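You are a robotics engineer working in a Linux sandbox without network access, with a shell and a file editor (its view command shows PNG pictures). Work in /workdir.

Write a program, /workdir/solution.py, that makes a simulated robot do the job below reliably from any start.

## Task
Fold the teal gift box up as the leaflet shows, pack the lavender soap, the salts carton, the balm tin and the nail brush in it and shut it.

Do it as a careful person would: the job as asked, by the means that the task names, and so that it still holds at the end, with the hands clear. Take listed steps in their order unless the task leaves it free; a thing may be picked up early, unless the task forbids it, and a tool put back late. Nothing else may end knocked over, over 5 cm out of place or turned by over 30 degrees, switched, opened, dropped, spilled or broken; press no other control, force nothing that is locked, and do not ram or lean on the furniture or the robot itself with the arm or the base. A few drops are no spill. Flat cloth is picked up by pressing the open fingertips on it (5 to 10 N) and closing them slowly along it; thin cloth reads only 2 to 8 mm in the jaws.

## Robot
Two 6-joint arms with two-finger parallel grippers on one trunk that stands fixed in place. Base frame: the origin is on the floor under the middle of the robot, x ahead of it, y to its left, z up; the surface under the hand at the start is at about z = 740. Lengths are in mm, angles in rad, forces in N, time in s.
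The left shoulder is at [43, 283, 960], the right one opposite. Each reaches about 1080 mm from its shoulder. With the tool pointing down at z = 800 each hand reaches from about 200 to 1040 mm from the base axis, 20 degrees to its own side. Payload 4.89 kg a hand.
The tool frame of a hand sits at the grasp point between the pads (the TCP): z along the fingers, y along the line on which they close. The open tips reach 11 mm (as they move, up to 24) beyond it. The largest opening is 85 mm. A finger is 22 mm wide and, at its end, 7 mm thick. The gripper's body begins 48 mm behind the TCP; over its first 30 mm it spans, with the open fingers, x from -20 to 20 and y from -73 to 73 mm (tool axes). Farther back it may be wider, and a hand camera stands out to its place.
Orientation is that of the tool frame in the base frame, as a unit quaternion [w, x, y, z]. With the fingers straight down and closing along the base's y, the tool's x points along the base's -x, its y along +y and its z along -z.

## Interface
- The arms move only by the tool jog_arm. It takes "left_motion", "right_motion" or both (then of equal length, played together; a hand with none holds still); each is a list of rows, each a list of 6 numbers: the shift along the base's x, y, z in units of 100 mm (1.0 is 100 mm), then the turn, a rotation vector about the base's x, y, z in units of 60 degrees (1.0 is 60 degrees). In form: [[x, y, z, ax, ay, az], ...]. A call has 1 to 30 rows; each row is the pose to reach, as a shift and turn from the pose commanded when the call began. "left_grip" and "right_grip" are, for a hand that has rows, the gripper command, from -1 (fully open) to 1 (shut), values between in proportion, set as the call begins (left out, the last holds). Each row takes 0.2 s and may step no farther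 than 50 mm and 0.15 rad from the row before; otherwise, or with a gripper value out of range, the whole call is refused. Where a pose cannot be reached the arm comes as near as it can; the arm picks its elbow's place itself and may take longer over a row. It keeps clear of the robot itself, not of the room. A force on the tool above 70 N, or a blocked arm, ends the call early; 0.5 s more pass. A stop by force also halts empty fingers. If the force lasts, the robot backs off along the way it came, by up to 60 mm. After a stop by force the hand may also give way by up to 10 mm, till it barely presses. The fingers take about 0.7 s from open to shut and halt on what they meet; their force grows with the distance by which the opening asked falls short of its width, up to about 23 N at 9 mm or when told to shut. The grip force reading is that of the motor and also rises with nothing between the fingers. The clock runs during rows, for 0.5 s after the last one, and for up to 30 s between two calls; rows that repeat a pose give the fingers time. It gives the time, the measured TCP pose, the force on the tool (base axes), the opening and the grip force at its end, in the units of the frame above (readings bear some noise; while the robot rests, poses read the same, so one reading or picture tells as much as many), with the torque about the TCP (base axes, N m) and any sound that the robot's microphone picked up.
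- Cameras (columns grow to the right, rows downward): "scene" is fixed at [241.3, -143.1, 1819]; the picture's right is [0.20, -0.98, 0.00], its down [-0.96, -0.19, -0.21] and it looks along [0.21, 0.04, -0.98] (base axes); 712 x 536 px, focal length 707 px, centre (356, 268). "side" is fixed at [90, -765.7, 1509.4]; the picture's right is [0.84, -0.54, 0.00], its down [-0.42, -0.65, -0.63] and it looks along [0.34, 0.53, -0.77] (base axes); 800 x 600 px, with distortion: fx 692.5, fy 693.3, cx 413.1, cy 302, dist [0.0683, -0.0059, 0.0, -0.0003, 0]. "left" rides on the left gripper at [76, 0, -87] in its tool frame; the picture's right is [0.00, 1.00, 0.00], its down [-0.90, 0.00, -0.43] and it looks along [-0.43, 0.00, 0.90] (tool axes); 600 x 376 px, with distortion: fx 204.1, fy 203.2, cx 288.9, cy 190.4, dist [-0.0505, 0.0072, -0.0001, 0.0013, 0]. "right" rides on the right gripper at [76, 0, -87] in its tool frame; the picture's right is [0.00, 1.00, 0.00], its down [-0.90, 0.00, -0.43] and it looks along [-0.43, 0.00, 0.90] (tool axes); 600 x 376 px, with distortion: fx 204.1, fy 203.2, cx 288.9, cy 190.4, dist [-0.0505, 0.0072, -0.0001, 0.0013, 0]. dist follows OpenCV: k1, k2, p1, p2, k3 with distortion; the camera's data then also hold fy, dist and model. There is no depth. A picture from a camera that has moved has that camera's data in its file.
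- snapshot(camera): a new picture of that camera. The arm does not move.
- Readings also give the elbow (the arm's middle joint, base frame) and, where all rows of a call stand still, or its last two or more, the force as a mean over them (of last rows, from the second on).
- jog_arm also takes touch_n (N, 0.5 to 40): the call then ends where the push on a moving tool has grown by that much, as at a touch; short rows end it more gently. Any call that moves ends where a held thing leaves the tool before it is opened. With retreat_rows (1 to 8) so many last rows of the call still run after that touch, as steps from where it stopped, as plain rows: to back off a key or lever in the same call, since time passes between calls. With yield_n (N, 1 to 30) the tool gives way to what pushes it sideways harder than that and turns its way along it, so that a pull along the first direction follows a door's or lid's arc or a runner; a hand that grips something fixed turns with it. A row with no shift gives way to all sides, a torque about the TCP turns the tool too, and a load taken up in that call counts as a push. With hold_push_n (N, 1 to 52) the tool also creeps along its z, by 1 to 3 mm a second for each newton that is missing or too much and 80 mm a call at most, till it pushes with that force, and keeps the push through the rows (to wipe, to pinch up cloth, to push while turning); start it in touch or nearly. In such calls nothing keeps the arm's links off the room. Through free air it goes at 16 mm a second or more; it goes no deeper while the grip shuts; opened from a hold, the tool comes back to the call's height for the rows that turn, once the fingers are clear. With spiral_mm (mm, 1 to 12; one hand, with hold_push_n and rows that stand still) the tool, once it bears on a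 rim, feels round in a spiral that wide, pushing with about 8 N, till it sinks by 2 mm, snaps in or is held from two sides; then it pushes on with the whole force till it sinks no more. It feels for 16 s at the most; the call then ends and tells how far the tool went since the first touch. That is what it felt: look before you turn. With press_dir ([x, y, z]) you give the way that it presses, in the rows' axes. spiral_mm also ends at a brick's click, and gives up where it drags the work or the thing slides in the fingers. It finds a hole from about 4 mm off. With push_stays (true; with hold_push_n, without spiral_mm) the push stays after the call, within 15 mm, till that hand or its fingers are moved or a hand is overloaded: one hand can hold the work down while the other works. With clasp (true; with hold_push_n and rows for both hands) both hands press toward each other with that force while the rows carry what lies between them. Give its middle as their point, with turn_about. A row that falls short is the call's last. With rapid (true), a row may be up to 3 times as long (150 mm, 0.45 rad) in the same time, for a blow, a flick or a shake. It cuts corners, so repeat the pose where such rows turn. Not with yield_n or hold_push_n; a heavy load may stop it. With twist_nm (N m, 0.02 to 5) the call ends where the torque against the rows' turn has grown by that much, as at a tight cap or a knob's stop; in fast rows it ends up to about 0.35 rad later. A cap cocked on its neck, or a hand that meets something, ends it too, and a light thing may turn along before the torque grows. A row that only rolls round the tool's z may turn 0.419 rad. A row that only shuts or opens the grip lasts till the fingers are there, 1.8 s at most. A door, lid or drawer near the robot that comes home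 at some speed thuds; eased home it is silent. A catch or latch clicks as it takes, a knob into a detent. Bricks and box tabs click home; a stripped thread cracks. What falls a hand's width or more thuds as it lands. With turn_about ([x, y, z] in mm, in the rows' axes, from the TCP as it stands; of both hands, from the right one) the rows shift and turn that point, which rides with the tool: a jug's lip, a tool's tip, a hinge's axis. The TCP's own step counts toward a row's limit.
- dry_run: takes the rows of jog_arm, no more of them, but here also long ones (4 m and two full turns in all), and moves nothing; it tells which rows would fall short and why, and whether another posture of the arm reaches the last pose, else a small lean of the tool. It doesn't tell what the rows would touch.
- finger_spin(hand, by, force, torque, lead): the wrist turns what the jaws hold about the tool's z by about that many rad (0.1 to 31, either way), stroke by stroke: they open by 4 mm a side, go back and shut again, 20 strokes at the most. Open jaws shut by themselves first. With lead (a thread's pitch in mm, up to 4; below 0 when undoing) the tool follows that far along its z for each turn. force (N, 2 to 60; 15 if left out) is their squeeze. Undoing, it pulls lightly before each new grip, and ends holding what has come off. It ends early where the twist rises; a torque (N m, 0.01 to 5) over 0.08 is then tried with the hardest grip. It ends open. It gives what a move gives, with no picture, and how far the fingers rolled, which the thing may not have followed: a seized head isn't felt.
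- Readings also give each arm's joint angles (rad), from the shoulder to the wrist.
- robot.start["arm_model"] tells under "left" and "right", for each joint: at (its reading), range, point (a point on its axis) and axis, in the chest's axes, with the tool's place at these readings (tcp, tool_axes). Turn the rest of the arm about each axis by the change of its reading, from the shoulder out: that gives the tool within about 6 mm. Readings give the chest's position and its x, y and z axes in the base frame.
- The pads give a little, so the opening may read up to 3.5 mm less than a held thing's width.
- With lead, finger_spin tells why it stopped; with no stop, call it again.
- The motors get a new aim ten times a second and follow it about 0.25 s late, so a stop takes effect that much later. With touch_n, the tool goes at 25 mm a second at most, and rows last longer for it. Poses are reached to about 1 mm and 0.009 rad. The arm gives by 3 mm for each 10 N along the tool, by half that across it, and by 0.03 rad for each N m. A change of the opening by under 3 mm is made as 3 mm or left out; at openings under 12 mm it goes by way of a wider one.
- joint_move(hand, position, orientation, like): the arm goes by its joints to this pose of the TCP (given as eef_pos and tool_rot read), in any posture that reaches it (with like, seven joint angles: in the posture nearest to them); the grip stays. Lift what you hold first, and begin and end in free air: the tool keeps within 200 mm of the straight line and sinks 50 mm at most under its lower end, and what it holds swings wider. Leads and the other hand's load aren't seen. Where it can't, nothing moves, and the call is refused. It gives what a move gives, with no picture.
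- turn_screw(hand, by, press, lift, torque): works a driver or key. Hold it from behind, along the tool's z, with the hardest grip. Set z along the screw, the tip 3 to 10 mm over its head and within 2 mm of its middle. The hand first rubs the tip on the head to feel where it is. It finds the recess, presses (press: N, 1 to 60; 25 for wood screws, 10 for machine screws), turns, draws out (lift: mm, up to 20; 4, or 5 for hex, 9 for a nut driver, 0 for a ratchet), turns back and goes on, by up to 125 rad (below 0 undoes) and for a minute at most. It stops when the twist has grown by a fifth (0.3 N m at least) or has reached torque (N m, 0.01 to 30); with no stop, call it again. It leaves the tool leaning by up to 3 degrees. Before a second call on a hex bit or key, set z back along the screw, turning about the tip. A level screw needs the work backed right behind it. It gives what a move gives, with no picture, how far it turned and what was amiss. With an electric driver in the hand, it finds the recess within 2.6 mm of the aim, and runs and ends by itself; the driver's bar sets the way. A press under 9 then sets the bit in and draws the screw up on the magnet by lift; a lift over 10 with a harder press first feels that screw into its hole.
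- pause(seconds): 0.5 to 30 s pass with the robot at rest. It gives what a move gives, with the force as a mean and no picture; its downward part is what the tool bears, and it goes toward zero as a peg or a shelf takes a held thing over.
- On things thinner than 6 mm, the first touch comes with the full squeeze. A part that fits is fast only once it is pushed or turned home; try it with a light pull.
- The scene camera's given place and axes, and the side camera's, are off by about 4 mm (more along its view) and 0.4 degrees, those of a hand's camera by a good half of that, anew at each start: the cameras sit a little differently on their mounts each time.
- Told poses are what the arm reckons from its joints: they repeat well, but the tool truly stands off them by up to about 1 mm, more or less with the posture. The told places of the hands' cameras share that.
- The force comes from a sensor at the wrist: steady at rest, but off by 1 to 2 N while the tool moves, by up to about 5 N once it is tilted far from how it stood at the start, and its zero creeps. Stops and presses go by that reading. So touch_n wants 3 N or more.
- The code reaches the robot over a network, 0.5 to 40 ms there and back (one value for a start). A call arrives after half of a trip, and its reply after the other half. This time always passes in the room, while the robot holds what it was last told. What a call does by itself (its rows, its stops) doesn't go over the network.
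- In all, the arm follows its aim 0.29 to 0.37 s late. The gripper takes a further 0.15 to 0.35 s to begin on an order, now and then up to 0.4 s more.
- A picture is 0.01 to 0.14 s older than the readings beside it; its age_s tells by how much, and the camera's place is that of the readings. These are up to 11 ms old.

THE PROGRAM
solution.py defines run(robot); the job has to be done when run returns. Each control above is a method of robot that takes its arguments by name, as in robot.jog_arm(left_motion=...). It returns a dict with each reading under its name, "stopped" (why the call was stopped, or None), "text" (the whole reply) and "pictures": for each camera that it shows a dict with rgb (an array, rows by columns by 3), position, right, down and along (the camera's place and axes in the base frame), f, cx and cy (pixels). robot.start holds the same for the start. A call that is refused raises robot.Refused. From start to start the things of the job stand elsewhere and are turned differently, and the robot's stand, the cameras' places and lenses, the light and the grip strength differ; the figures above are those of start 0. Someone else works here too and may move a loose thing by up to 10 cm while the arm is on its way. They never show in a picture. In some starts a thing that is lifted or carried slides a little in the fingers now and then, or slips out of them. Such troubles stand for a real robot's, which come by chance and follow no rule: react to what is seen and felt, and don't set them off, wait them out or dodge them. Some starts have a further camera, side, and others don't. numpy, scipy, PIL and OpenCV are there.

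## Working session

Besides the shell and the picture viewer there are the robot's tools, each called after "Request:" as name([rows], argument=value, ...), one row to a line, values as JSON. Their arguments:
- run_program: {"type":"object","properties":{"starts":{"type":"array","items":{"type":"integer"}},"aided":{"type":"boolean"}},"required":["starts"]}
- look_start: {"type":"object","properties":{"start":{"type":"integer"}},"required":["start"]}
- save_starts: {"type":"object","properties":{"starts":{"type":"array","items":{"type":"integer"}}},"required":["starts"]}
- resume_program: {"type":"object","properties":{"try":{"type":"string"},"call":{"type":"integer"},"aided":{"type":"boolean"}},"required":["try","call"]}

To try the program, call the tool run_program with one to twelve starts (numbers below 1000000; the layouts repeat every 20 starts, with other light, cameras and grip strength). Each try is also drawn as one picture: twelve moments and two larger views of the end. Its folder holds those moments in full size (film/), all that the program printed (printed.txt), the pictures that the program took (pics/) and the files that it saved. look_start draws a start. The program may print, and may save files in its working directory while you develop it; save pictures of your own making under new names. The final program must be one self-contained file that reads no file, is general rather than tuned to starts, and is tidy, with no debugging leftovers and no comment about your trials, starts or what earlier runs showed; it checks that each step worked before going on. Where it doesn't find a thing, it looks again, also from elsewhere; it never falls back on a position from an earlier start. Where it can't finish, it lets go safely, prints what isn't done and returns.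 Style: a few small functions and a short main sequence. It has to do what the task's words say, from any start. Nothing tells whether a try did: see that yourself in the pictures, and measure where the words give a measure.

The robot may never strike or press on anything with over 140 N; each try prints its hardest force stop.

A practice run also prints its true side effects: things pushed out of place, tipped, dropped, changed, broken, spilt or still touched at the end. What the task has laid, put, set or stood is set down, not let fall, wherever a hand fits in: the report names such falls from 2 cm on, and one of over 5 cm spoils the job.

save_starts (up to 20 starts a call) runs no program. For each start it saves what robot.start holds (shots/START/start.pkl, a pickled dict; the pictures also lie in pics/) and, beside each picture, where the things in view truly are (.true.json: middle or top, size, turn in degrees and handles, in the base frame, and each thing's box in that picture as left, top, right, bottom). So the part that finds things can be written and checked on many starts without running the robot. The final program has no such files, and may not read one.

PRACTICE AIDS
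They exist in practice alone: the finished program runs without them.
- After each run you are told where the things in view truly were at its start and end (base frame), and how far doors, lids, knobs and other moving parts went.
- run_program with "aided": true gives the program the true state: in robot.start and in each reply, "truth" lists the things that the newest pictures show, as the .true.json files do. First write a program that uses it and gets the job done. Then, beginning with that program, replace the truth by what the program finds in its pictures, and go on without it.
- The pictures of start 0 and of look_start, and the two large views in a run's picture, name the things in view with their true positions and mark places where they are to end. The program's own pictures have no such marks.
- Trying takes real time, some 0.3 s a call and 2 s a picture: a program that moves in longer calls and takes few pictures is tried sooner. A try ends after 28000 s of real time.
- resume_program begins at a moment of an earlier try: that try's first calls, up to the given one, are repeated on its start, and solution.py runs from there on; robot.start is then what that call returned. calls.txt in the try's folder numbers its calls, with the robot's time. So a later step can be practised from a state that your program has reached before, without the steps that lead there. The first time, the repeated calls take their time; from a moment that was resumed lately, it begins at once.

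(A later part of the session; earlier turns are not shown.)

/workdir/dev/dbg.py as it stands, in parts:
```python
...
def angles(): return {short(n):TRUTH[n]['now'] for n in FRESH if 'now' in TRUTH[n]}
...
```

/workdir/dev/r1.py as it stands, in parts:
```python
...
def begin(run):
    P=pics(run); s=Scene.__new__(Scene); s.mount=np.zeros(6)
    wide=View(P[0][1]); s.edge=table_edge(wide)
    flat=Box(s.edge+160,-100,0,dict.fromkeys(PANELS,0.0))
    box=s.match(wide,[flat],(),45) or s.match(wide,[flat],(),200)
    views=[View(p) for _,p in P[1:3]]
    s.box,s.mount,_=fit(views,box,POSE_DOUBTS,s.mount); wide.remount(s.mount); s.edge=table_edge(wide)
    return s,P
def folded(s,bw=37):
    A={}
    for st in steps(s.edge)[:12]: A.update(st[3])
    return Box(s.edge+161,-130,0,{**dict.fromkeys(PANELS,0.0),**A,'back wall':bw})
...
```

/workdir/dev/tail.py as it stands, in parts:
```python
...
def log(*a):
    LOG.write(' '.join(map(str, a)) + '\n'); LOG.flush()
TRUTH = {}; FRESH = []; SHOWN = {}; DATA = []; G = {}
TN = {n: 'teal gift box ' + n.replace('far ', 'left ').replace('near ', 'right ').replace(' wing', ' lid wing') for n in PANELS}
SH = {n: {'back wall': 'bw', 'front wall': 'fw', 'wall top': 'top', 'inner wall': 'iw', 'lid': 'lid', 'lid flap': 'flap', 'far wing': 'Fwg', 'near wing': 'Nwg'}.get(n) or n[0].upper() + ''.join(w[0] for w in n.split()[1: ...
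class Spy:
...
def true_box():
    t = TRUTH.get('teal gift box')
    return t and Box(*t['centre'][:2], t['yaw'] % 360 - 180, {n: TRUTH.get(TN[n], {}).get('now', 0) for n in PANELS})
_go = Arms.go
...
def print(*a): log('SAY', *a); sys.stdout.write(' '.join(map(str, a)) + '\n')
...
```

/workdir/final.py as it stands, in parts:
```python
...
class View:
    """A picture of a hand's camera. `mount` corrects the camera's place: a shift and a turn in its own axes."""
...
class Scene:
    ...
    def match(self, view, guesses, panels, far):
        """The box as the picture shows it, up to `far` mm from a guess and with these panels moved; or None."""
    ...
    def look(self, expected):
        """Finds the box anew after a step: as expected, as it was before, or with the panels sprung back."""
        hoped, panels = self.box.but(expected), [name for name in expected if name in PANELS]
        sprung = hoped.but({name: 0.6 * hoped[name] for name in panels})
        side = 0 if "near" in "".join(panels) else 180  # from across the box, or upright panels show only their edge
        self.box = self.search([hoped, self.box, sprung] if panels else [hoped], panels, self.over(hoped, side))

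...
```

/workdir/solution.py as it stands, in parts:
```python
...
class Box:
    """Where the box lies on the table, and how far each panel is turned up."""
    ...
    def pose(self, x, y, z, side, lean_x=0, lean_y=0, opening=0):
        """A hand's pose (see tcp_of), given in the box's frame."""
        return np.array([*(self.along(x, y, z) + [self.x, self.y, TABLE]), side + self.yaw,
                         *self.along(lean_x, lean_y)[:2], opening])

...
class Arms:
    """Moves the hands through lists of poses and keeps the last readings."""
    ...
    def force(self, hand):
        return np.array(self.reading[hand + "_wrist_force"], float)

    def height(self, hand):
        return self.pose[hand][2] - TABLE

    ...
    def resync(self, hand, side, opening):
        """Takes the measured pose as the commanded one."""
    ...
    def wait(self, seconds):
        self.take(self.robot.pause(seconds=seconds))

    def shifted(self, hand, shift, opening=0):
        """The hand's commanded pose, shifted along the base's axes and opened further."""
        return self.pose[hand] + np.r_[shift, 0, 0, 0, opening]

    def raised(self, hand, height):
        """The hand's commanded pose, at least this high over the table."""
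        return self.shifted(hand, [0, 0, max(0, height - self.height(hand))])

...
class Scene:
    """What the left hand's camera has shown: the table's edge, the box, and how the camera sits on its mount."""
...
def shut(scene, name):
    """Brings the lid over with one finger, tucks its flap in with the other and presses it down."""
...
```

```bash
cd /workdir; for s in 115 122 113; do echo == $s; tail -22 runs/032_start$s/calls.txt | cut -c1-220; done; grep -h -A22 'shut:' runs/029_start21*/log.txt | tail -40 | cut -c1-170
```

```text
== 115
332 703.6 s jog_arm
333 705.4 s jog_arm
334 706.7 s jog_arm
335 706.8 s snapshot
336 710.8 s jog_arm
337 711.7 s jog_arm
338 712.9 s jog_arm
339 713.7 s jog_arm
340 715.2 s jog_arm
341 723.8 s jog_arm
342 729.7 s jog_arm
343 730.6 s jog_arm
344 732.3 s jog_arm
345 733.3 s jog_arm
346 736.0 s jog_arm
347 738.0 s jog_arm
348 744.5 s pause
349 746.4 s jog_arm
350 750.2 s jog_arm
351 754.4 s jog_arm
352 755.8 s jog_arm
353 755.8 s snapshot
== 122
324 727.9 s jog_arm
325 729.7 s jog_arm
326 731.2 s jog_arm
327 731.2 s snapshot
328 735.4 s jog_arm
329 736.5 s jog_arm
330 737.7 s jog_arm
331 738.5 s jog_arm
332 740.1 s jog_arm
333 748.8 s jog_arm
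334 755.4 s jog_arm
335 756.4 s jog_arm
336 758.2 s jog_arm
337 759.2 s jog_arm
338 762.0 s jog_arm
339 764.0 s jog_arm
340 770.5 s pause
341 772.6 s jog_arm
342 776.4 s jog_arm
343 780.6 s jog_arm
344 782.1 s jog_arm
345 782.1 s snapshot
== 113
307 699.2 s jog_arm
308 701.3 s jog_arm
309 702.8 s jog_arm
310 702.8 s snapshot
311 707.1 s jog_arm
312 708.2 s jog_arm
313 709.5 s jog_arm
314 710.4 s jog_arm
315 712.1 s jog_arm
316 720.7 s jog_arm
317 726.8 s jog_arm
318 727.9 s jog_arm
319 729.7 s jog_arm
320 730.8 s jog_arm
321 733.6 s jog_arm
322 735.7 s jog_arm
323 742.2 s pause
324 744.3 s jog_arm
325 748.2 s jog_arm
326 752.6 s jog_arm
327 754.1 s jog_arm
328 754.1 s snapshot
  [shut:876] #310 l:F-3,1,14 r:21,-214,113 F2,0,-1 w85
  [shut:878] #311 l:F-2,1,13 r:22,-49,201 F2,-1,-1 w62 lid=6
  [shut:879] #312 l:F-2,1,13 r:22,20,111 F2,-1,2 w62 lid=54 flap=112
  [tuck:868] #313 l:F-2,1,13 r:22,24,103 F2,0,2 w62 lid=59
  [tuck:870] #314 l:F-1,1,13 r:22,32,78 F1,-1,3 w62 lid=72
  [shut:887] #315 l:F-1,1,14 r:22,31,265 F1,-2,1 w62 bw=46 flap=81
  [let_go:441] #316 l:F-1,1,14 r:22,31,265 F1,-2,1 w62
  [let_go:441] #317 l:-43,80,110 F0,0,-1
LOOK #320 t=741.9 share 0.77 far 45 at 173,-129,1 err -0.6,0.2,0.7 top=91/82 bw=66/46 lid=8/32
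SAY The lid is not done yet: forced.
SHUT 66.21301721077661 7.803483382130457 (45.5, 32.5)
  [press:541] #321 l:-43,80,134 F1,1,-1 r:25,-260,240 F2,0,-1 w62 lid=32
  [press:542] #322 l:-43,79,64 F1,-1,-1
  [press:544] #323 l:-43,79,59 F-1,1,9
  [press:549] #324 l:-43,79,58 F1,-1,15
  [shut:876] #325 l:F1,-2,15 r:22,-139,174 F2,0,0 w84
  [shut:878] #326 l:F1,-1,15 r:22,13,184 F2,-1,0 w62 lid=47
  [shut:879] #327 l:F0,-1,15 r:22,20,110 F2,0,1 w62 lid=64 flap=99 Fwg=91 Nwg=95
  [tuck:868] #328 l:F1,-1,15 r:22,24,103 F2,-2,2 w63 lid=66 Nwg=94
  [tuck:870] #329 l:F1,-1,15 r:22,32,79 F2,-2,3 w63 lid=77 flap=104
  [tuck:871] #330 l:F0,-1,15 r:22,34,68 F1,-1,4 w63 lid=81
  [shut:882] #331 l:F0,0,15 r:23,66,91 F1,0,-1 w62 lid=78 flap=96
  [shut:883] #332 l:F1,-1,15 r:22,68,61 F1,0,2 w62 lid=93 flap=87
  [shut:885] #334 l:F1,-1,15 r:22,69,74 F2,0,-1 w62
  [shut:887] #335 l:F0,0,15 r:21,68,265 F1,0,-1 w62
LOOK #338 t=792.7 share 0.99 far 45 at 172,-129,0 err -1.1,-0.0,0.3 top=91/82 bw=87/88 lid=90/93 flap=79/87
SAY The box is folded, packed and shut.
--
  [shut:876] #323 l:F-2,0,17 r:22,-226,93 F0,-2,0 w84 box(1,-4,-1) flap=93
  [shut:878] #324 l:F-1,0,17 r:22,-54,200 F0,-1,0 w62 box(1,-4,-1) lid=6 flap=82
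  [shut:879] #325 l:F-1,1,16 r:22,21,111 F0,0,1 w63 box(1,-4,-1) lid=56 flap=105
  [tuck:868] #326 l:F-2,0,17 r:23,24,103 F-1,-1,1 w63 box(1,-4,-1) lid=60
  [tuck:870] #327 l:F-1,0,16 r:22,32,78 F-1,0,2 w63 box(1,-4,0) lid=73
  [tuck:871] #328 l:F-2,0,16 r:22,34,68 F-1,-1,2 w63 box(1,-4,0) lid=78
  [shut:882] #329 l:F-2,1,17 r:22,66,90 F-1,-2,0 w62 box(1,-4,0) flap=97
  [shut:883] #330 l:F-2,1,17 r:22,69,60 F-1,-1,2 w62 box(1,-4,0) lid=92 flap=88
  [shut:885] #332 l:F-1,1,17 r:21,69,74 F0,-1,-1 w62 box(1,-4,0)
  [shut:887] #333 l:F-1,1,16 r:22,68,265 F0,-1,-2 w62 box(1,-4,0)
LOOK #336 t=751.2 share 0.98 far 45 at 164,-132,-0 err -0.8,3.3,-0.4 top=96/82 bw=86/88 lid=90/92 flap=79/88
SAY The box is folded, packed and shut.
```

```bash
cd /workdir
for f in runs/02[2349]_start*/log.txt runs/02[678]*/log.txt; do [ -f $f ] || continue; echo -n "$(echo $f | cut -d/ -f2) "; grep -h '^LOOK' $f | grep -E 'flap=|wg=' | head -3 | grep -oE '(flap|Fwg|Nwg)=[0-9]+/[0-9]+' | sed 's/=[0-9]*\//=/' | tr '\n' ' '; echo -n ' || '; grep -h '^LOOK' $f | tail -1 | grep -oE '(bw|lid|flap)=[0-9-]+/[0-9-]+' | tr '\n' ' '; grep -h WATCH $f | cut -c1-100 | tr '\n' ' '; echo; done; cat dev/x4.py; cat dev/r2.py
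```

```text
022_start10 Nwg=93 flap=74 Fwg=94  || bw=53/46 lid=49/42 WATCH | bw=46.1 lid=42.3 flap=74.4 | bw=46.1 lid=42.3 flap=74.4 | bw=46.1 lid=42.3 flap=74.4 | bw=46 
022_start11 Nwg=93 flap=77 Fwg=92  || bw=31/43 lid=42/27 flap=75/65 WATCH | bw=42.7 lid=27.3 flap=64.7 | bw=42.7 lid=27.3 flap=64.7 | bw=42.7 lid=27.3 flap=64.7 | bw=42 
022_start13 Nwg=93 flap=73 Fwg=92  || WATCH | bw=36.3 lid=-0.4 flap=73.2 | bw=36.3 lid=-0.4 flap=73.2 | bw=36.3 lid=-0.4 flap=73.2 | bw=36 
022_start14 Nwg=92 flap=80 Fwg=92  || bw=28/42 lid=39/24 flap=80/68 WATCH | bw=41.6 lid=24.2 flap=67.5 | bw=41.6 lid=24.2 flap=67.5 | bw=41.6 lid=24.2 flap=67.5 | bw=41 
022_start16 Nwg=92 flap=72 Fwg=92  || bw=53/42 lid=52/26 flap=69/61 WATCH | bw=42.0 lid=26.3 flap=61.2 | bw=42.0 lid=26.3 flap=61.2 | bw=42.0 lid=26.3 flap=61.2 | bw=42 
022_start18 Nwg=93 flap=77 Fwg=92  || bw=88/88 lid=90/93 flap=74/86 WATCH | bw=87.6 lid=93.4 flap=86.4 | bw=87.6 lid=93.4 flap=86.4 | bw=87.6 lid=93.4 flap=86.4 | bw=87 
022_start19 Nwg=92 flap=77 Fwg=92  || bw=64/42 lid=39/25 flap=74/64 WATCH | bw=42.0 lid=25.4 flap=64.4 | bw=42.0 lid=25.4 flap=64.4 | bw=42.0 lid=25.4 flap=64.4 | bw=42 
022_start4 Nwg=91 flap=77 Fwg=94  || bw=59/42 lid=45/25 flap=76/65 WATCH | bw=42.3 lid=25.3 flap=64.6 | bw=42.3 lid=25.3 flap=64.6 | bw=42.3 lid=25.3 flap=64.6 | bw=42 
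022_start49 Nwg=93 flap=81 Fwg=92  || bw=87/88 lid=117/93 flap=80/87 WATCH | bw=87.6 lid=93.0 flap=86.8 | bw=87.6 lid=93.0 flap=86.8 | bw=87.6 lid=93.0 flap=86.8 | bw=87 
022_start5 Nwg=93 flap=76 Fwg=93  || WATCH | bw=41.8 lid=24.6 flap=63.8 | bw=41.8 lid=24.6 flap=63.8 | bw=41.8 lid=24.6 flap=63.8 | bw=41 
022_start55 Nwg=93 flap=78 Fwg=93  || bw=87/88 lid=90/92 flap=73/88 WATCH | bw=87.5 lid=92.0 flap=87.6 | bw=87.5 lid=92.0 flap=87.6 | bw=87.5 lid=92.0 flap=87.6 | bw=87 
022_start6 Nwg=93 flap=74 Fwg=93  || bw=58/42 lid=45/25 flap=70/62 WATCH | bw=41.9 lid=25.4 flap=62.1 | bw=41.9 lid=25.4 flap=62.1 | bw=41.9 lid=25.4 flap=62.1 | bw=41 
023_start10 Nwg=93 flap=79 Fwg=94  || bw=88/88 lid=106/92 flap=77/87 WATCH | bw=87.5 lid=92.5 flap=87.2 | bw=87.5 lid=92.5 flap=87.2 
023_start13 Nwg=94 flap=79 Fwg=92  || bw=87/88 lid=116/92 flap=78/87 WATCH | bw=87.5 lid=92.5 flap=87.2 | bw=87.5 lid=92.5 flap=87.2 
023_start14 Nwg=93 flap=79 Fwg=94  || bw=87/88 lid=116/93 flap=78/87 WATCH | bw=87.5 lid=92.7 flap=87.0 | bw=87.5 lid=92.7 flap=87.0 
023_start16 Nwg=92 flap=78 Fwg=92  || bw=88/88 lid=106/94 flap=77/86 WATCH | bw=87.6 lid=93.6 flap=86.2 | bw=87.6 lid=93.6 flap=86.2 
023_start3 Nwg=92 flap=82 Fwg=95  || bw=87/88 lid=90/92 flap=81/88 WATCH | bw=87.5 lid=92.1 flap=87.6 | bw=87.5 lid=92.1 flap=87.6 
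023_start5 Nwg=94 flap=79 Fwg=94  || bw=86/88 lid=110/93 flap=76/86 WATCH | bw=87.6 lid=93.4 flap=86.4 | bw=87.6 lid=93.4 flap=86.4 
023_start55 Nwg=94 flap=81 Fwg=94  || WATCH | bw=37.8 lid=-0.3 flap=80.7 | bw=37.8 lid=-0.3 flap=80.7 
023_start6 Nwg=93 flap=78 Fwg=93  || bw=88/88 lid=89/92 flap=76/87 WATCH | bw=87.5 lid=92.4 flap=87.3 | bw=87.5 lid=92.4 flap=87.3 
023_start61 Nwg=94 flap=79 Fwg=93  || bw=89/49 lid=96/28 flap=77/113 WATCH | lid=31.0 flap=79.6 | lid=31.0 flap=79.6 
023_start62 Nwg=92 flap=80 Fwg=92  || bw=87/88 lid=88/93 flap=78/87 WATCH | bw=87.6 lid=93.2 flap=86.6 | bw=87.6 lid=93.2 flap=86.6 
023_start67 Nwg=93 flap=80 Fwg=93  || bw=87/88 lid=100/92 flap=78/87 WATCH | bw=87.5 lid=92.3 flap=87.4 | bw=87.5 lid=92.3 flap=87.4 
023_start69 Nwg=93 flap=80 Fwg=93  || bw=87/88 lid=122/92 flap=80/87 WATCH | bw=87.5 lid=92.5 flap=87.2 | bw=87.5 lid=92.5 flap=87.2 
024_start1 Nwg=94 flap=80 Fwg=94  || bw=88/88 lid=89/92 flap=78/88 WATCH | bw=87.5 lid=91.9 flap=87.7 | bw=87.5 lid=91.9 flap=87.7 
024_start10 Nwg=92 flap=80 Fwg=93  || bw=89/88 lid=97/93 flap=78/87 WATCH | bw=87.5 lid=92.6 flap=87.1 | bw=87.5 lid=92.6 flap=87.1 
024_start12 Nwg=93 flap=81 Fwg=93  || bw=87/88 lid=89/92 flap=78/88 WATCH | bw=87.5 lid=91.9 flap=87.7 | bw=87.5 lid=91.9 flap=87.7 
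024_start14 Nwg=93 flap=79 Fwg=93  || bw=88/88 lid=95/93 flap=78/87 WATCH | bw=87.6 lid=92.8 flap=86.9 | bw=87.6 lid=92.8 flap=86.9 
024_start2 Nwg=94 flap=81 Fwg=94  || bw=86/88 lid=91/92 flap=79/88 WATCH | bw=87.5 lid=92.1 flap=87.6 | bw=87.5 lid=92.1 flap=87.6 
024_start4 Nwg=93 flap=80 Fwg=94  || bw=87/88 lid=90/93 flap=79/86 WATCH | bw=87.6 lid=93.4 flap=86.4 | bw=87.6 lid=93.4 flap=86.4 
024_start55 Nwg=93 flap=80 Fwg=92  || bw=85/88 lid=135/92 flap=76/87 WATCH | bw=87.5 lid=92.5 flap=87.2 | bw=87.5 lid=92.5 flap=87.2 
024_start61 Nwg=94 flap=79 Fwg=93  || bw=88/88 lid=89/93 flap=77/86 WATCH | bw=87.6 lid=93.2 flap=86.5 | bw=87.6 lid=93.2 flap=86.5 
024_start7 Nwg=92 flap=80 flap=83  || bw=87/88 lid=91/92 flap=82/88 WATCH | bw=87.5 lid=91.8 flap=87.9 | bw=87.5 lid=91.8 flap=87.9 
024_start9 Nwg=94 flap=79 Fwg=92  || bw=89/88 lid=89/94 flap=79/86 WATCH | bw=87.6 lid=94.0 flap=85.7 | bw=87.6 lid=94.0 flap=85.7 
029_start101 Nwg=93 flap=80 Fwg=93  || bw=86/88 lid=133/93 flap=79/87 
029_start108 Nwg=93 flap=80 Fwg=93  || bw=86/88 lid=105/93 flap=78/87 
029_start109 Nwg=92 flap=82 Fwg=95  || bw=90/88 lid=87/92 
029_start200 Nwg=92 flap=78 Fwg=93  || bw=89/88 lid=90/93 flap=77/87 
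029_start203 Nwg=92 flap=80 Fwg=93  || bw=87/88 lid=95/92 flap=79/87 
029_start205 Nwg=92 flap=80 Fwg=94  || bw=87/88 lid=89/92 flap=78/87 
029_start212 Nwg=93 flap=81 Fwg=94  || bw=87/88 lid=90/92 flap=78/87 
029_start213 Nwg=94 flap=81 Fwg=94  || bw=87/88 lid=89/93 flap=80/87 
029_start215 Nwg=93 flap=81 Fwg=94  || bw=87/88 lid=90/92 flap=79/87 
029_start216 Nwg=94 flap=80 Fwg=93  || bw=87/88 lid=90/93 flap=79/87 
029_start217 Nwg=93 flap=82 Fwg=94  || bw=86/88 lid=90/92 flap=79/88 
029_start219  || 

# experiment: a wrong slope of the lid at the first shut, or a forced failure of it
MODES = {618.8: 4, 460.9: 6, 529.8: 8, 574.2: -2, 451.2: -4, 579.0: 'fail', 492.9: 'fail', 586.2: -6, 573.3: 5}
_go2, _run2, _shut = Arms.go, run, shut
def go(self, step=40, touch=None, jolts=3, **paths):
    if G['mode'] == 'fail' and touch == 7 and not G.get('forced'):
        G['forced'] = 1; raise Trouble('forced')
    return _go2(self, step, touch, jolts, **paths)
Arms.go = go
def shut(scene, name):
    t = true_box()
    if G['mode'] not in ('fail', None) and not G.get('forced') and t:
        G['forced'] = 1; scene.box = scene.box.but({'back wall': t['back wall'] + G['mode']})
    log('SHUT', scene.box['back wall'], scene.box['lid'], t and (t['back wall'], t['lid']))
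    _shut(scene, name)
def run(robot):
    G['mode'] = MODES.get(round(robot.start['left_eef_pos'][0], 1)); log('MODE', G['mode'], robot.start['left_eef_pos'])
    _run2(robot)
"""Replays the chain of looks of a clean run without retries: python3 dev/r2.py 025_start101"""
exec(open('/workdir/dev/r1.py').read().split("if __name__")[0])
def chain(run,quiet=False):
    s,P=begin(run); P=P[3:]; out={}
    def over(box,side=180):
        while abs(P[0][1]['position'][2]-1076)>8: P.pop(0)
        s.n,p=P.pop(0); return View(p,s.mount)
    s.over=over
    for action,name,place,angles in steps(s.edge):
        if action is shut: return s,P
        while place and not (abs(s.box.x-place[0])<8 and abs(s.box.y-place[1])<12 and abs(s.box.yaw)<5): s.look({'x':place[0],'y':place[1],'yaw':0})
        s.look(angles); b=s.box
        if not quiet: print(s.n,name,np.array([b.x,b.y,b.yaw]),{k:round(float(b[k]),1) for k in angles},worked(s,action,name,angles),flush=True)
if __name__=='__main__':
    s,P=chain(sys.argv[1]); b=s.box
    print('STATE =',repr((float(s.edge),[float(x) for x in s.mount],(float(b.x),float(b.y),float(b.yaw),{k:float(v) for k,v in b.angles.items()}))))
    for i in range(3):
        s.look({"back wall": 90, "lid": 90}); b=s.box; print(s.n,np.array([b.x,b.y,b.yaw,b['back wall'],b['lid']]))
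```

```bash
cd /workdir; cat dev/r1.py; cat dev/r3.py; for s in 115 122; do cat runs/032_start$s/printed.txt; done; ls runs | grep -E '^02[678]'; tail -32 runs/028*/solution.py | cut -c1-260
```

```text
"""Replays the looks of a clean run from its saved pictures: python3 dev/r1.py 025_start101"""
import sys,glob,os; sys.path.insert(0,'/workdir/dev')
exec(''.join(open(f).read() for f in sorted(glob.glob('/workdir/src/[a-i]_*.py'))))
from geo import loadpic
np.set_printoptions(precision=1,suppress=True,linewidth=200)
def pics(run): return [(os.path.basename(f)[:3],loadpic(f)) for f in sorted(glob.glob(f'/workdir/runs/{run}/pics/*_left.png'))[1:]]
def begin(run):
    P=pics(run); s=Scene.__new__(Scene); s.mount=np.zeros(6)
    wide=View(P[0][1]); s.edge=table_edge(wide)
    flat=Box(s.edge+160,-100,0,dict.fromkeys(PANELS,0.0))
    box=s.match(wide,[flat],(),45) or s.match(wide,[flat],(),200)
    views=[View(p) for _,p in P[1:3]]
    s.box,s.mount,_=fit(views,box,POSE_DOUBTS,s.mount); wide.remount(s.mount); s.edge=table_edge(wide)
    return s,P
def folded(s,bw=37):
    A={}
    for st in steps(s.edge)[:12]: A.update(st[3])
    return Box(s.edge+161,-130,0,{**dict.fromkeys(PANELS,0.0),**A,'back wall':bw})
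def overlay(v,box):
    im=cv2.resize(v.picture['rgb'][:,:,::-1],None,fx=2,fy=2,interpolation=cv2.INTER_CUBIC).copy()
    rim=v.rim(box); P=np.concatenate(list(v.outlines(box)))[rim]; m=v.misses(box,rim)
    for p,e in zip(P,m): cv2.circle(im,tuple(np.int32(p*2+1)),2,(0,0,255) if abs(e)>2 else (0,255,255) if abs(e)>1 else (0,200,0),-1)
    return im
if __name__=='__main__':
    s,P=begin(sys.argv[1]); print('edge',s.edge,'mount',s.mount)
    for n,p in P:
        if int(n)<int(sys.argv[2]) or abs(p['position'][2]-1076)>8: continue
        v=View(p,s.mount); g=folded(s)
        a=s.match(v,[g],[],45); b=s.match(v,[g],['back wall'],45); c=s.match(v,[g],['back wall','lid'],45)
        print(n,*[x and np.array([x.x,x.y,x.yaw,x['back wall'],x['lid']]) for x in (a,b,c)])
"""in_box on the looks during packing of a clean run: python3 dev/r3.py 025"""
exec(open('/workdir/dev/r1.py').read().split("if __name__")[0])
def job(r):
    run=os.path.basename(r); s,P=begin(run); out=[]
    P=[(n,p) for n,p in P if abs(p['position'][2]-1076)<8]
    for n,p in P[-16:]:
        v=View(p,s.mount); b=s.match(v,[folded(s)],['back wall'],45)
        if not b or not 28<b['back wall']<46: continue
        s.view,s.box=v,b
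        out.append(f"{n}:{b['back wall']:.0f}:"+''.join((k[0].upper() if packed(s,k) else k[0]) if s.in_box(k) else '.' for k in THINGS))
    return run[-3:],' '.join(out)
from multiprocessing import Pool
for x in Pool(2).imap(job,sorted(glob.glob('/workdir/runs/%s_*'%sys.argv[1]))): print(*x,flush=True)
The salts carton is not done yet: stopped in row 16 (left hand): the held thing left the tool; the commanded pose is now the measured one.
The box is folded, packed and shut.
The front wall is not done yet: the picture does not show it in place.
The box is folded, packed and shut.tail: cannot open 'runs/028*/solution.py' for reading: No such file or directory
```

```bash
cd /workdir; export OMP_NUM_THREADS=1; cat > dev/r4.py <<'E'
"""State before the shut, and the flap's rest, of a clean run: python3 dev/r4.py 032"""
exec(open('/workdir/dev/r1.py').read().split("if __name__")[0])
def job(r):
    run=os.path.basename(r); s,P=begin(run); out=[]
    P=[(n,p) for n,p in P if abs(p['position'][2]-1076)<8]
    n,p=P[-2]; v=View(p,s.mount); b=s.match(v,[folded(s)],['back wall'],45)
    st=(float(s.edge),[round(float(x),4) for x in s.mount],(float(b.x),float(b.y),float(b.yaw),{k:round(float(x),1) for k,x in b.angles.items()}))
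    for n,p in P[-12:-5]:
        v=View(p,s.mount); c=s.match(v,[folded(s,0)],['lid flap','far wing'],45)
        if c and G[0]>0.85: out.append(f"{n}:flap {c['lid flap']:.1f} wing {c['far wing']:.1f} ({G[0]:.2f})")
    n,p=P[-1]; v=View(p,s.mount); s.box=b; s.over=lambda *a:v; s.look({"back wall": 90, "lid": 90})
    return run[-3:],' '.join(out),'END',round(s.box['back wall'],1),round(s.box['lid'],1),(st if run[-3:] in('115','122') else '')
G=[0]; _fit=fit
def fit(*a):
    r=_fit(*a); G[0]=r[2]; return r
from multiprocessing import Pool
for x in Pool(2).imap(job,sorted(glob.glob('/workdir/runs/%s_*'%sys.argv[1]))): print(*x,flush=True)
E
timeout 570 python3 dev/r4.py 032; ls runs | cut -c1-3 | uniq | tr '\n' ' '
```

```text
112 271:flap 77.1 wing 48.2 (0.85) END 86.3 91.8 
113 229:flap 71.9 wing 32.4 (0.85) END 86.7 89.8 
114 229:flap 70.0 wing 27.5 (0.88) 237:flap 71.5 wing 52.9 (0.90) 258:flap 77.8 wing 48.2 (0.93) 279:flap 79.1 wing 96.4 (0.95) END 85.1 99.2 
115 236:flap 71.9 wing 24.7 (0.90) 273:flap 77.6 wing 45.4 (0.89) 294:flap 77.4 wing 96.4 (0.90) END 84.8 122.1 (208.04110986656116, [-0.0757, 2.8261, -6.5246, 0.0005, -0.0535, -0.0145], (374.98075825670145, -131.89716959314615, 0.10943832297033981, {'bottom': 0.0, 'front wall': 90.0, 'wall top': 81.0, 'inner wall': 99.0, 'back wall': 36.6, 'lid': 0.0, 'lid flap': 80.0, 'far side': 89.0, 'far wing': 92.0, 'far front ear': 90.0, 'far back ear': 90.0, 'near side': 89.0, 'near wing': 92.0, 'near front ear': 90.0, 'near back ear': 90.0}))
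116 235:flap 72.1 wing 28.5 (0.87) END 86.2 90.7 
117 239:flap 72.1 wing 47.8 (0.89) 261:flap 73.7 wing 46.1 (0.91) 282:flap 74.3 wing 96.8 (0.96) END 83.4 139.3 
118 224:flap 69.7 wing 28.8 (0.90) 231:flap 68.7 wing 49.2 (0.88) 252:flap 73.1 wing 49.0 (0.90) 274:flap 73.5 wing 94.7 (0.90) END 84.3 140.1 
119 229:flap 73.4 wing 25.4 (0.89) 237:flap 71.6 wing 49.5 (0.90) 257:flap 76.6 wing 40.9 (0.91) 278:flap 77.0 wing 95.4 (0.93) END 84.6 115.9 
120 231:flap 70.5 wing 49.7 (0.88) 251:flap 74.6 wing 47.6 (0.89) 273:flap 74.3 wing 96.8 (0.92) END 85.6 93.5 
121 227:flap 72.5 wing 28.2 (0.89) 235:flap 70.0 wing 49.7 (0.91) 242:flap 71.1 wing 44.8 (0.90) 264:flap 74.9 wing 43.5 (0.90) 285:flap 75.0 wing 95.3 (0.93) END 86.0 92.3 
122 242:flap 72.5 wing 29.0 (0.87) 272:flap 75.1 wing 44.7 (0.87) 294:flap 74.6 wing 97.0 (0.93) END 86.2 90.1 (357.4359624009772, [0.338, 1.7631, -3.1579, 0.0348, -0.053, -0.0106], (521.3251714606097, -127.40869654645024, -1.3077410151001034, {'bottom': 0.0, 'front wall': 90.0, 'wall top': 81.0, 'inner wall': 99.0, 'back wall': 34.7, 'lid': 0.0, 'lid flap': 80.0, 'far side': 89.0, 'far wing': 92.0, 'far front ear': 90.0, 'far back ear': 90.0, 'near side': 89.0, 'near wing': 92.0, 'near front ear': 90.0, 'near back ear': 90.0}))
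123 216:flap 71.6 wing 26.9 (0.91) 224:flap 71.2 wing 48.2 (0.90) 245:flap 76.8 wing 44.6 (0.94) 267:flap 77.2 wing 96.2 (0.95) END 84.6 139.2 
002 003 004 005 006 007 008 009 010 011 012 013 014 015 016 017 018 019 020 021 022 023 024 025 029 030 031 032 
```

```bash
cd /workdir; cat > dev/x7.py <<'E'

# resume entry: the shut of 032_start115 (call 335) / 032_start122 (call 327)
A0 = {'bottom': 0.0, 'front wall': 90.0, 'wall top': 81.0, 'inner wall': 99.0, 'lid': 0.0, 'lid flap': 80.0, 'far side': 89.0, 'far wing': 92.0, 'far front ear': 90.0, 'far back ear': 90.0, 'near side': 89.0, 'near wing': 92.0, 'near front ear': 90.0, 'near back ear': 90.0}
STATES = {707: (208.04, [-0.0757, 2.8261, -6.5246, 0.0005, -0.0535, -0.0145], (374.98, -131.897, 0.109, {**A0, 'back wall': 36.6})),
          731: (357.44, [0.338, 1.7631, -3.1579, 0.0348, -0.053, -0.0106], (521.325, -127.409, -1.308, {**A0, 'back wall': 34.7}))}
def T(tag):
    t = true_box()
    log('T', tag, ' '.join(f"{SH[n]}={t[n]:.1f}{'?' * (TN[n] not in FRESH)}" for n in ('back wall', 'lid', 'lid flap', 'far wing', 'near wing', 'far side', 'near side', 'front wall', 'inner wall')), 'z', TRUTH[TN['lid']]['centre'][2])
def enter(robot):
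    arms = Arms(Spy(robot)); scene = G['scene'] = Scene.__new__(Scene)
    e, m, b = STATES[min(STATES, key=lambda k: abs(k - robot.start['clock']))]
    scene.arms, scene.edge, scene.mount, scene.box = arms, e, np.array(m), Box(*b)
    arms.resync('left', 180, 0); arms.resync('right', 270, 0)
    return scene
_go7 = Arms.go
def go(self, step=40, touch=None, jolts=3, **paths):
    r = _go(self, step, touch, jolts, **paths)
    T(f"#{self.robot.n} r z={self.height('right'):.1f} F={self.force('right')}")
    return r
Arms.go = go
def run(robot):
    try:
        scene = enter(robot); arms, box = scene.arms, scene.box; T('start')
        shut(scene, 'lid')
        arms.wait(10); T('waited')
        def tip(y, z): return box.pose(22, y, z, 180, 15, -15, 0)
        for z, dwell in ((53, 6), (51, 6), (48, 6), (48, 25)):
            log('PRESS', z, dwell)
            arms.go(right=[tip(35, 120), tip(35, 72)])
            arms.go(3, right=tip(35, z), touch=14); arms.wait(dwell); T('held')
            for up in (2, 2, 2, 3, 5): arms.go(2, right=arms.shifted('right', [0, 0, up]))
            arms.go(12, right=arms.raised('right', 120)); arms.wait(3); T('free')
    except Trouble as e: print('gave up', e)
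    finally: pickle.dump(DATA, open('data.pkl', 'wb'))
E
cat build.sh; ./build.sh dev/x7.py; python3 -m py_compile solution.py
```

```text
#!/bin/bash
# ./build.sh [final]
cd /workdir
cat src/[a-i]_*.py > final.py
if [ "$1" = final ]; then cp final.py solution.py; else cat final.py dev/tail.py $1 > solution.py; fi
```

Request:
resume_program(try="032_start122", call=327, aided=true)

```text
start 122: the program ran to its end; ended at 887 s after 57 calls; force stops 0; side effects: guest box front is still touched; guest box roll is still touched; picture: runs/033_start122/film.png
truly, at the start (base frame, mm): teal gift box middle [494.0, -26.0, 741.0], turned -167.0 degrees; lavender soap middle [628.0, 192.0, 750.0], turned 106.0 degrees; teal gift box inside top [494.0, -28.0, 743.0], turned -167.0 degrees; salts carton middle [543.0, 213.0, 750.0], turned -132.0 degrees; balm tin middle [437.0, 223.0, 749.0], turned 134.0 degrees; nail brush middle [520.0, 365.0, 750.0], turned -27.0 degrees; teal gift box left back ear middle [622.0, -106.0, 741.0], turned to 0.0 degrees (shut 90.0, open 0.0); teal gift box left lid wing middle [637.0, -211.0, 741.0], turned to 0.0 degrees (shut 90.0, open 0.0); teal gift box back wall middle [518.0, -131.0, 741.0], turned to -0.0 degrees (shut 90.0, open 0.0); teal gift box left side middle [598.0, -2.0, 741.0], turned to -0.0 degrees (shut 90.0, open 0.0); teal gift box lid middle [542.0, -230.0, 741.0], turned to 0.0 degrees (shut 90.0, open 0.0); boat leaflet middle [801.0, -340.0, 873.0], turned 90.0 degrees; gift box leaflet middle [807.0, 170.0, 873.0], turned -93.0 degrees; teal gift box lid flap middle [564.0, -325.0, 741.0], turned to 0.0 degrees (shut 90.0, open 0.0); teal gift box right back ear middle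 [414.0, -155.0, 741.0], turned to 0.0 degrees (shut 90.0, open 0.0); teal gift box right lid wing middle [448.0, -255.0, 741.0], turned to 0.0 degrees (shut 90.0, open 0.0)
truly, at the end (base frame, mm): teal gift box middle [521.0, -128.0, 741.0], turned 179.0 degrees; lavender soap middle [551.0, -110.0, 753.0], turned 90.0 degrees; teal gift box inside top [521.0, -129.0, 743.0], turned 179.0 degrees; salts carton middle [487.0, -104.0, 753.0], turned 179.0 degrees; balm tin middle [551.0, -172.0, 753.0], turned 43.0 degrees; nail brush middle [488.0, -166.0, 753.0], turned -1.0 degrees; teal gift box right front ear middle [469.0, -49.0, 767.0], turned to 89.6 degrees (shut 90.0, open 0.0); teal gift box wall top middle [522.0, -49.0, 793.0], turned to 81.6 degrees (shut 90.0, open 0.0); teal gift box front wall middle [522.0, -46.0, 767.0], turned to 89.7 degrees (shut 90.0, open 0.0); teal gift box inner wall middle [522.0, -53.0, 768.0], turned to 97.5 degrees (shut 90.0, open 0.0); teal gift box lid flap middle [522.0, -58.0, 765.0], turned to 85.0 degrees (shut 90.0, open 0.0); teal gift box lid middle [521.0, -135.0, 789.0], turned to 94.7 degrees (shut 90.0, open 0.0); teal gift box right side middle [439.0, -127.0, 767.0], turned to 89.7 degrees (shut 90.0, open 0.0); teal gift box right lid wing middle [444.0, -132.0, 769.0], turned to 91.7 degrees (shut 90.0, open 0.0); teal gift box left front ear middle [574.0, -50.0, 767.0], turned to 89.6 degrees (shut 90.0, open 0.0); teal gift box left lid wing middle [597.0, -133.0, 769.0], turned to 93.1 degrees (shut 90.0, open 0.0)
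truly, parts that move: teal gift box left back ear turns from 90 (shut) to 0 (open) degrees: 0 at the start, -44.8 to 154 on the way, 89.7 at the end; teal gift box left lid wing turns from 90 (shut) to 0 (open) degrees: 0 at the start, 0 to 159.7 on the way, 93.1 at the end; teal gift box back wall turns from 90 (shut) to 0 (open) degrees: -0 at the start, -1.3 to 37.1 on the way, 37 at the end; teal gift box left side turns from 90 (shut) to 0 (open) degrees: -0 at the start, -0 to 151 on the way, 89.7 at the end; teal gift box lid turns from 90 (shut) to 0 (open) degrees: 0 at the start, -0.3 to 94.8 on the way, 94.7 at the end; teal gift box lid flap turns from 90 (shut) to 0 (open) degrees: 0 at the start, 0 to 136.6 on the way, 85 at the end; teal gift box right back ear turns from 90 (shut) to 0 (open) degrees: 0 at the start, -67.5 to 154 on the way, 89.6 at the end; teal gift box right lid wing turns from 90 (shut) to 0 (open) degrees: 0 at the start, 0 to 157 on the way, 91.7 at the end
```

```bash
cd /workdir; cut -c1-190 runs/033_start122/log.txt
```

```text
T start bw=37.0 lid=-0.3 flap=79.4 Fwg=93.5 Nwg=91.8 Fs=88.8 Ns=0.0? fw=0.0? iw=0.0? z 818.0
T #1 r z=240.0 F=[-0.4 -0.5 -0.9] bw=37.0? lid=-0.3 flap=79.4 Fwg=93.5 Nwg=91.8? Fs=88.8 Ns=88.6 fw=89.5 iw=97.6 z 818.0
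T #2 r z=240.0 F=[-0.9 -0.8 -0.8] bw=37.0? lid=-0.3? flap=79.4 Fwg=93.5 Nwg=91.8? Fs=88.8 Ns=88.6 fw=89.5 iw=97.6 z 818.0
T #3 r z=240.0 F=[-0.5 -0.6 -0.9] bw=37.0? lid=-0.3? flap=79.4 Fwg=93.5 Nwg=91.8? Fs=88.8 Ns=88.7 fw=89.5 iw=97.6 z 818.0
T #4 r z=240.0 F=[-0.6 -0.9 -0.8] bw=37.0? lid=-0.3? flap=79.4 Fwg=93.5 Nwg=91.8? Fs=88.8 Ns=88.7 fw=89.5 iw=97.6 z 818.0
T #5 r z=240.0 F=[-0.4 -0.8 -0.8] bw=37.0? lid=-0.3? flap=79.4 Fwg=93.5 Nwg=91.8? Fs=88.8 Ns=88.7 fw=89.6 iw=97.6 z 818.0
T #6 r z=103.4 F=[-0.1 -0.6  0.2] bw=37.0? lid=-0.3 flap=83.8 Fwg=93.5 Nwg=91.8 Fs=88.8? Ns=88.7 fw=89.5 iw=97.6 z 817.0
T #7 r z=200.4 F=[-0.4 -1.3 -1.3] bw=37.0? lid=5.9 flap=79.8 Fwg=93.5 Nwg=91.8 Fs=88.8? Ns=88.7 fw=89.5 iw=97.6 z 869.0
T #8 r z=109.7 F=[0.  0.2 1.5] bw=37.0? lid=54.2 flap=109.8 Fwg=93.4 Nwg=91.8 Fs=88.8? Ns=88.7 fw=89.5 iw=97.6 z 837.0
T #9 r z=102.5 F=[ 0.3 -1.3  0.5] bw=37.0? lid=58.6 flap=115.4 Fwg=93.4 Nwg=91.8 Fs=88.8 Ns=88.7 fw=89.5 iw=97.6 z 832.0
T #10 r z=77.5 F=[-1.5 -0.8  1.3] bw=37.0? lid=72.3 flap=115.0 Fwg=93.4 Nwg=91.8 Fs=88.8 Ns=88.7? fw=89.5 iw=97.6 z 816.0
T #11 r z=67.6 F=[ 0.7 -0.7  1.1] bw=37.0? lid=78.4 flap=114.7 Fwg=93.4 Nwg=91.8 Fs=88.8 Ns=88.7? fw=89.5 iw=97.6 z 809.0
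T #12 r z=89.9 F=[-1.3 -0.5 -1. ] bw=37.0? lid=77.5 flap=96.7 Fwg=93.4 Nwg=91.8 Fs=88.8? Ns=88.7 fw=89.5 iw=97.6 z 809.0
T #13 r z=59.8 F=[-0.1 -0.7  1.3] bw=37.0? lid=92.5 flap=87.7 Fwg=93.4 Nwg=91.8 Fs=89.5 Ns=88.7? fw=89.5 iw=97.6 z 789.0
T #15 r z=73.8 F=[-0.7 -0.2 -1.3] bw=37.0? lid=90.8 flap=88.7 Fwg=93.4 Nwg=91.8 Fs=89.5 Ns=88.7? fw=89.5 iw=97.6 z 795.0
T #16 r z=265.0 F=[-0.5 -0.7 -0.5] bw=37.0? lid=90.7 flap=88.7 Fwg=93.4 Nwg=91.8 Fs=89.5? Ns=89.5 fw=89.5 iw=97.6 z 795.0
T waited bw=37.0? lid=90.6 flap=88.8 Fwg=93.3 Nwg=91.8 Fs=89.5? Ns=89.5 fw=89.5 iw=97.6 z 795.0
PRESS 53 6
T #18 r z=72.0 F=[-0.8 -0.6 -0.5] bw=37.0? lid=90.6 flap=88.8 Fwg=93.3 Nwg=91.8 Fs=89.5 Ns=89.5? fw=89.6 iw=97.6 z 795.0
T #19 r z=53.0 F=[-0.2 -0.5  0.5] bw=37.0? lid=94.1 flap=85.7 Fwg=93.1 Nwg=91.8? Fs=89.5 Ns=89.5 fw=89.6 iw=97.6 z 790.0
T held bw=37.0? lid=94.1 flap=85.7 Fwg=93.1 Nwg=91.8? Fs=89.6 Ns=89.6 fw=89.6 iw=97.6 z 790.0
T #21 r z=55.0 F=[-0.4 -1.1 -1.3] bw=37.0? lid=94.1 flap=85.7 Fwg=93.1 Nwg=91.8? Fs=89.6 Ns=89.6 fw=89.6 iw=97.6 z 790.0
T #22 r z=57.0 F=[ 0.3 -1.  -2.1] bw=37.0? lid=94.1 flap=85.7 Fwg=93.1 Nwg=91.8? Fs=89.6 Ns=89.6 fw=89.6 iw=97.6 z 790.0
T #23 r z=59.0 F=[ 0.1  0.3 -1.3] bw=37.0? lid=94.1 flap=85.7 Fwg=93.1 Nwg=91.8? Fs=89.6 Ns=89.6 fw=89.6 iw=97.6 z 790.0
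T #24 r z=62.0 F=[-0.7 -0.1 -1.8] bw=37.0? lid=94.1 flap=85.7 Fwg=93.1 Nwg=91.8? Fs=89.6 Ns=89.6 fw=89.6 iw=97.6 z 790.0
T #25 r z=67.0 F=[-0.6 -1.1 -1.5] bw=37.0? lid=94.1 flap=85.7 Fwg=93.1 Nwg=91.8? Fs=89.6 Ns=89.6 fw=89.6 iw=97.6 z 790.0
T #26 r z=120.0 F=[-0.4 -0.6 -1.3] bw=37.0? lid=94.1 flap=85.7 Fwg=93.1 Nwg=91.7 Fs=89.6? Ns=89.6 fw=89.6 iw=97.6 z 790.0
T free bw=37.0? lid=94.0 flap=85.8 Fwg=93.1 Nwg=91.7 Fs=89.6? Ns=89.6 fw=89.6 iw=97.6 z 790.0
PRESS 51 6
T #28 r z=72.0 F=[-0.2 -0.6  0. ] bw=37.0? lid=94.0 flap=85.8 Fwg=93.1 Nwg=91.7? Fs=89.6 Ns=89.6 fw=89.6 iw=97.6 z 790.0
T #29 r z=51.0 F=[ 0.4 -0.7  1.1] bw=37.0? lid=94.5 flap=85.3 Fwg=93.1 Nwg=91.7? Fs=89.7 Ns=89.7 fw=89.6 iw=97.6 z 789.0
T held bw=37.0? lid=94.5 flap=85.3 Fwg=93.1 Nwg=91.7? Fs=89.7 Ns=89.7 fw=89.6 iw=97.6 z 789.0
T #31 r z=53.0 F=[-0.8 -0.8 -0.8] bw=37.0? lid=94.5 flap=85.3 Fwg=93.1 Nwg=91.7? Fs=89.7 Ns=89.7 fw=89.6 iw=97.6 z 790.0
T #32 r z=55.0 F=[-0.4 -0.4 -1.7] bw=37.0? lid=94.5 flap=85.3 Fwg=93.1 Nwg=91.7? Fs=89.7 Ns=89.7 fw=89.6 iw=97.6 z 790.0
T #33 r z=57.0 F=[-0.4 -0.1 -1.4] bw=37.0? lid=94.5 flap=85.3 Fwg=93.1 Nwg=91.7? Fs=89.7 Ns=89.7 fw=89.6 iw=97.6 z 790.0
T #34 r z=60.0 F=[-0.4 -0.6 -1.6] bw=37.0? lid=94.5 flap=85.3 Fwg=93.1 Nwg=91.7? Fs=89.7 Ns=89.7 fw=89.6 iw=97.6 z 790.0
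T #35 r z=65.0 F=[-0.3 -0.1 -1.6] bw=37.0? lid=94.5 flap=85.3 Fwg=93.1 Nwg=91.7? Fs=89.7 Ns=89.7 fw=89.6 iw=97.6 z 790.0
T #36 r z=120.0 F=[-0.9  0.2 -2. ] bw=37.0? lid=94.5 flap=85.3 Fwg=93.1 Nwg=91.7 Fs=89.7? Ns=89.7 fw=89.6 iw=97.6 z 790.0
T free bw=37.0? lid=94.5 flap=85.3 Fwg=93.1 Nwg=91.7 Fs=89.7? Ns=89.7 fw=89.6 iw=97.6 z 790.0
PRESS 48 6
T #38 r z=72.0 F=[-0.7 -0.4 -0.3] bw=37.0? lid=94.4 flap=85.3 Fwg=93.1 Nwg=91.7? Fs=89.7 Ns=89.7 fw=89.6 iw=97.6 z 790.0
T #39 r z=48.0 F=[-2.2 -1.4  7.5] bw=37.0? lid=94.8 flap=85.0 Fwg=93.1 Nwg=91.7? Fs=89.7 Ns=89.7 fw=89.6 iw=97.6 z 789.0
T held bw=37.0? lid=94.8 flap=85.0 Fwg=93.1 Nwg=91.7? Fs=89.7 Ns=89.7 fw=89.6 iw=97.6 z 789.0
T #41 r z=50.0 F=[-0.7 -0.9  2.9] bw=37.0? lid=94.8 flap=85.0 Fwg=93.1 Nwg=91.7? Fs=89.7 Ns=89.7 fw=89.6 iw=97.6 z 789.0
T #42 r z=52.0 F=[-0.2 -0.8 -0.1] bw=37.0? lid=94.8 flap=85.0 Fwg=93.1 Nwg=91.7? Fs=89.7 Ns=89.7 fw=89.6 iw=97.6 z 789.0
T #43 r z=54.0 F=[-0.6 -1.2 -0.5] bw=37.0? lid=94.8 flap=85.0 Fwg=93.1 Nwg=91.7? Fs=89.7 Ns=89.7 fw=89.6 iw=97.6 z 789.0
T #44 r z=57.0 F=[-0.5 -0.6 -1.4] bw=37.0? lid=94.8 flap=85.0 Fwg=93.1 Nwg=91.7? Fs=89.7 Ns=89.7 fw=89.6 iw=97.6 z 789.0
T #45 r z=62.0 F=[-0.6 -1.1 -1.1] bw=37.0? lid=94.8 flap=85.0 Fwg=93.1 Nwg=91.7? Fs=89.7 Ns=89.7 fw=89.6 iw=97.6 z 789.0
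T #46 r z=120.0 F=[-0.4 -0.5 -1.4] bw=37.0? lid=94.7 flap=85.0 Fwg=93.1 Nwg=91.7 Fs=89.7? Ns=89.7 fw=89.6 iw=97.6 z 789.0
T free bw=37.0? lid=94.7 flap=85.0 Fwg=93.1 Nwg=91.7 Fs=89.7? Ns=89.7 fw=89.6 iw=97.6 z 789.0
PRESS 48 25
T #48 r z=72.0 F=[-0.2 -1.  -0.2] bw=37.0? lid=94.7 flap=85.1 Fwg=93.1 Nwg=91.7? Fs=89.7 Ns=89.7 fw=89.6 iw=97.6 z 789.0
T #49 r z=48.0 F=[-0.9 -1.3  6.4] bw=37.0? lid=94.8 flap=85.0 Fwg=93.1 Nwg=91.7? Fs=89.7 Ns=89.7 fw=89.6 iw=97.6 z 789.0
T held bw=37.0? lid=94.8 flap=85.0 Fwg=93.1 Nwg=91.7? Fs=89.7 Ns=89.7 fw=89.6 iw=97.5 z 789.0
T #51 r z=50.0 F=[-0.1 -0.8  2.9] bw=37.0? lid=94.8 flap=85.0 Fwg=93.1 Nwg=91.7? Fs=89.7 Ns=89.7 fw=89.6 iw=97.5 z 789.0
T #52 r z=52.0 F=[ 0.6 -0.6  0.6] bw=37.0? lid=94.8 flap=85.0 Fwg=93.1 Nwg=91.7? Fs=89.7 Ns=89.7 fw=89.6 iw=97.5 z 789.0
T #53 r z=54.0 F=[-0.2 -0.4 -1. ] bw=37.0? lid=94.8 flap=85.0 Fwg=93.1 Nwg=91.7? Fs=89.7 Ns=89.7 fw=89.6 iw=97.5 z 789.0
T #54 r z=57.0 F=[-0.9 -0.3 -2.1] bw=37.0? lid=94.8 flap=85.0 Fwg=93.1 Nwg=91.7? Fs=89.7 Ns=89.7 fw=89.7 iw=97.5 z 789.0
T #55 r z=62.0 F=[ 0.  -0.8 -2. ] bw=37.0? lid=94.8 flap=85.0 Fwg=93.1 Nwg=91.7? Fs=89.7 Ns=89.7 fw=89.7 iw=97.5 z 789.0
T #56 r z=120.0 F=[-0.7  0.  -1.4] bw=37.0? lid=94.7 flap=85.0 Fwg=93.1 Nwg=91.7 Fs=89.7? Ns=89.7 fw=89.7 iw=97.5 z 789.0
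T free bw=37.0? lid=94.7 flap=85.0 Fwg=93.1 Nwg=91.7 Fs=89.7? Ns=89.7 fw=89.7 iw=97.5 z 789.0
```

```bash
cd /workdir
python3 - <<'E'
s=open('dev/x7.py').read()
head=s.split('def run(robot):')[0]
open('dev/x7h.py','w').write(head)
E
cat > dev/mk7.sh <<'E'
#!/bin/bash
# dev/mk7.sh DEPTH DWELL
cd /workdir
cat dev/x7h.py - > dev/x8.py <<'F'
def run(robot):
    try:
        scene = enter(robot); arms, box = scene.arms, scene.box; T('start')
        shut(scene, 'lid')
        arms.go(12, left=arms.raised('left', 120)); arms.wait(10); T('waited')
    except Trouble as e: print('gave up', e)
F
./build.sh dev/x8.py
sed -i "s/np.linspace(78, 92.5, 8)/np.linspace(78, $1, 8)/; s/arms.wait(6)/arms.wait($2)/" solution.py
grep -n -A2 'np.linspace(78' solution.py
E
chmod +x dev/mk7.sh; dev/mk7.sh 94 6
```

```text
900:        arms.go(right=[on_lid(a, 120, -15) for a in np.linspace(78, 94, 8)[1:]], touch=14)
901-        arms.wait(6)
902-        arms.go(2, right=arms.shifted("right", [0, 0, 14]))
```

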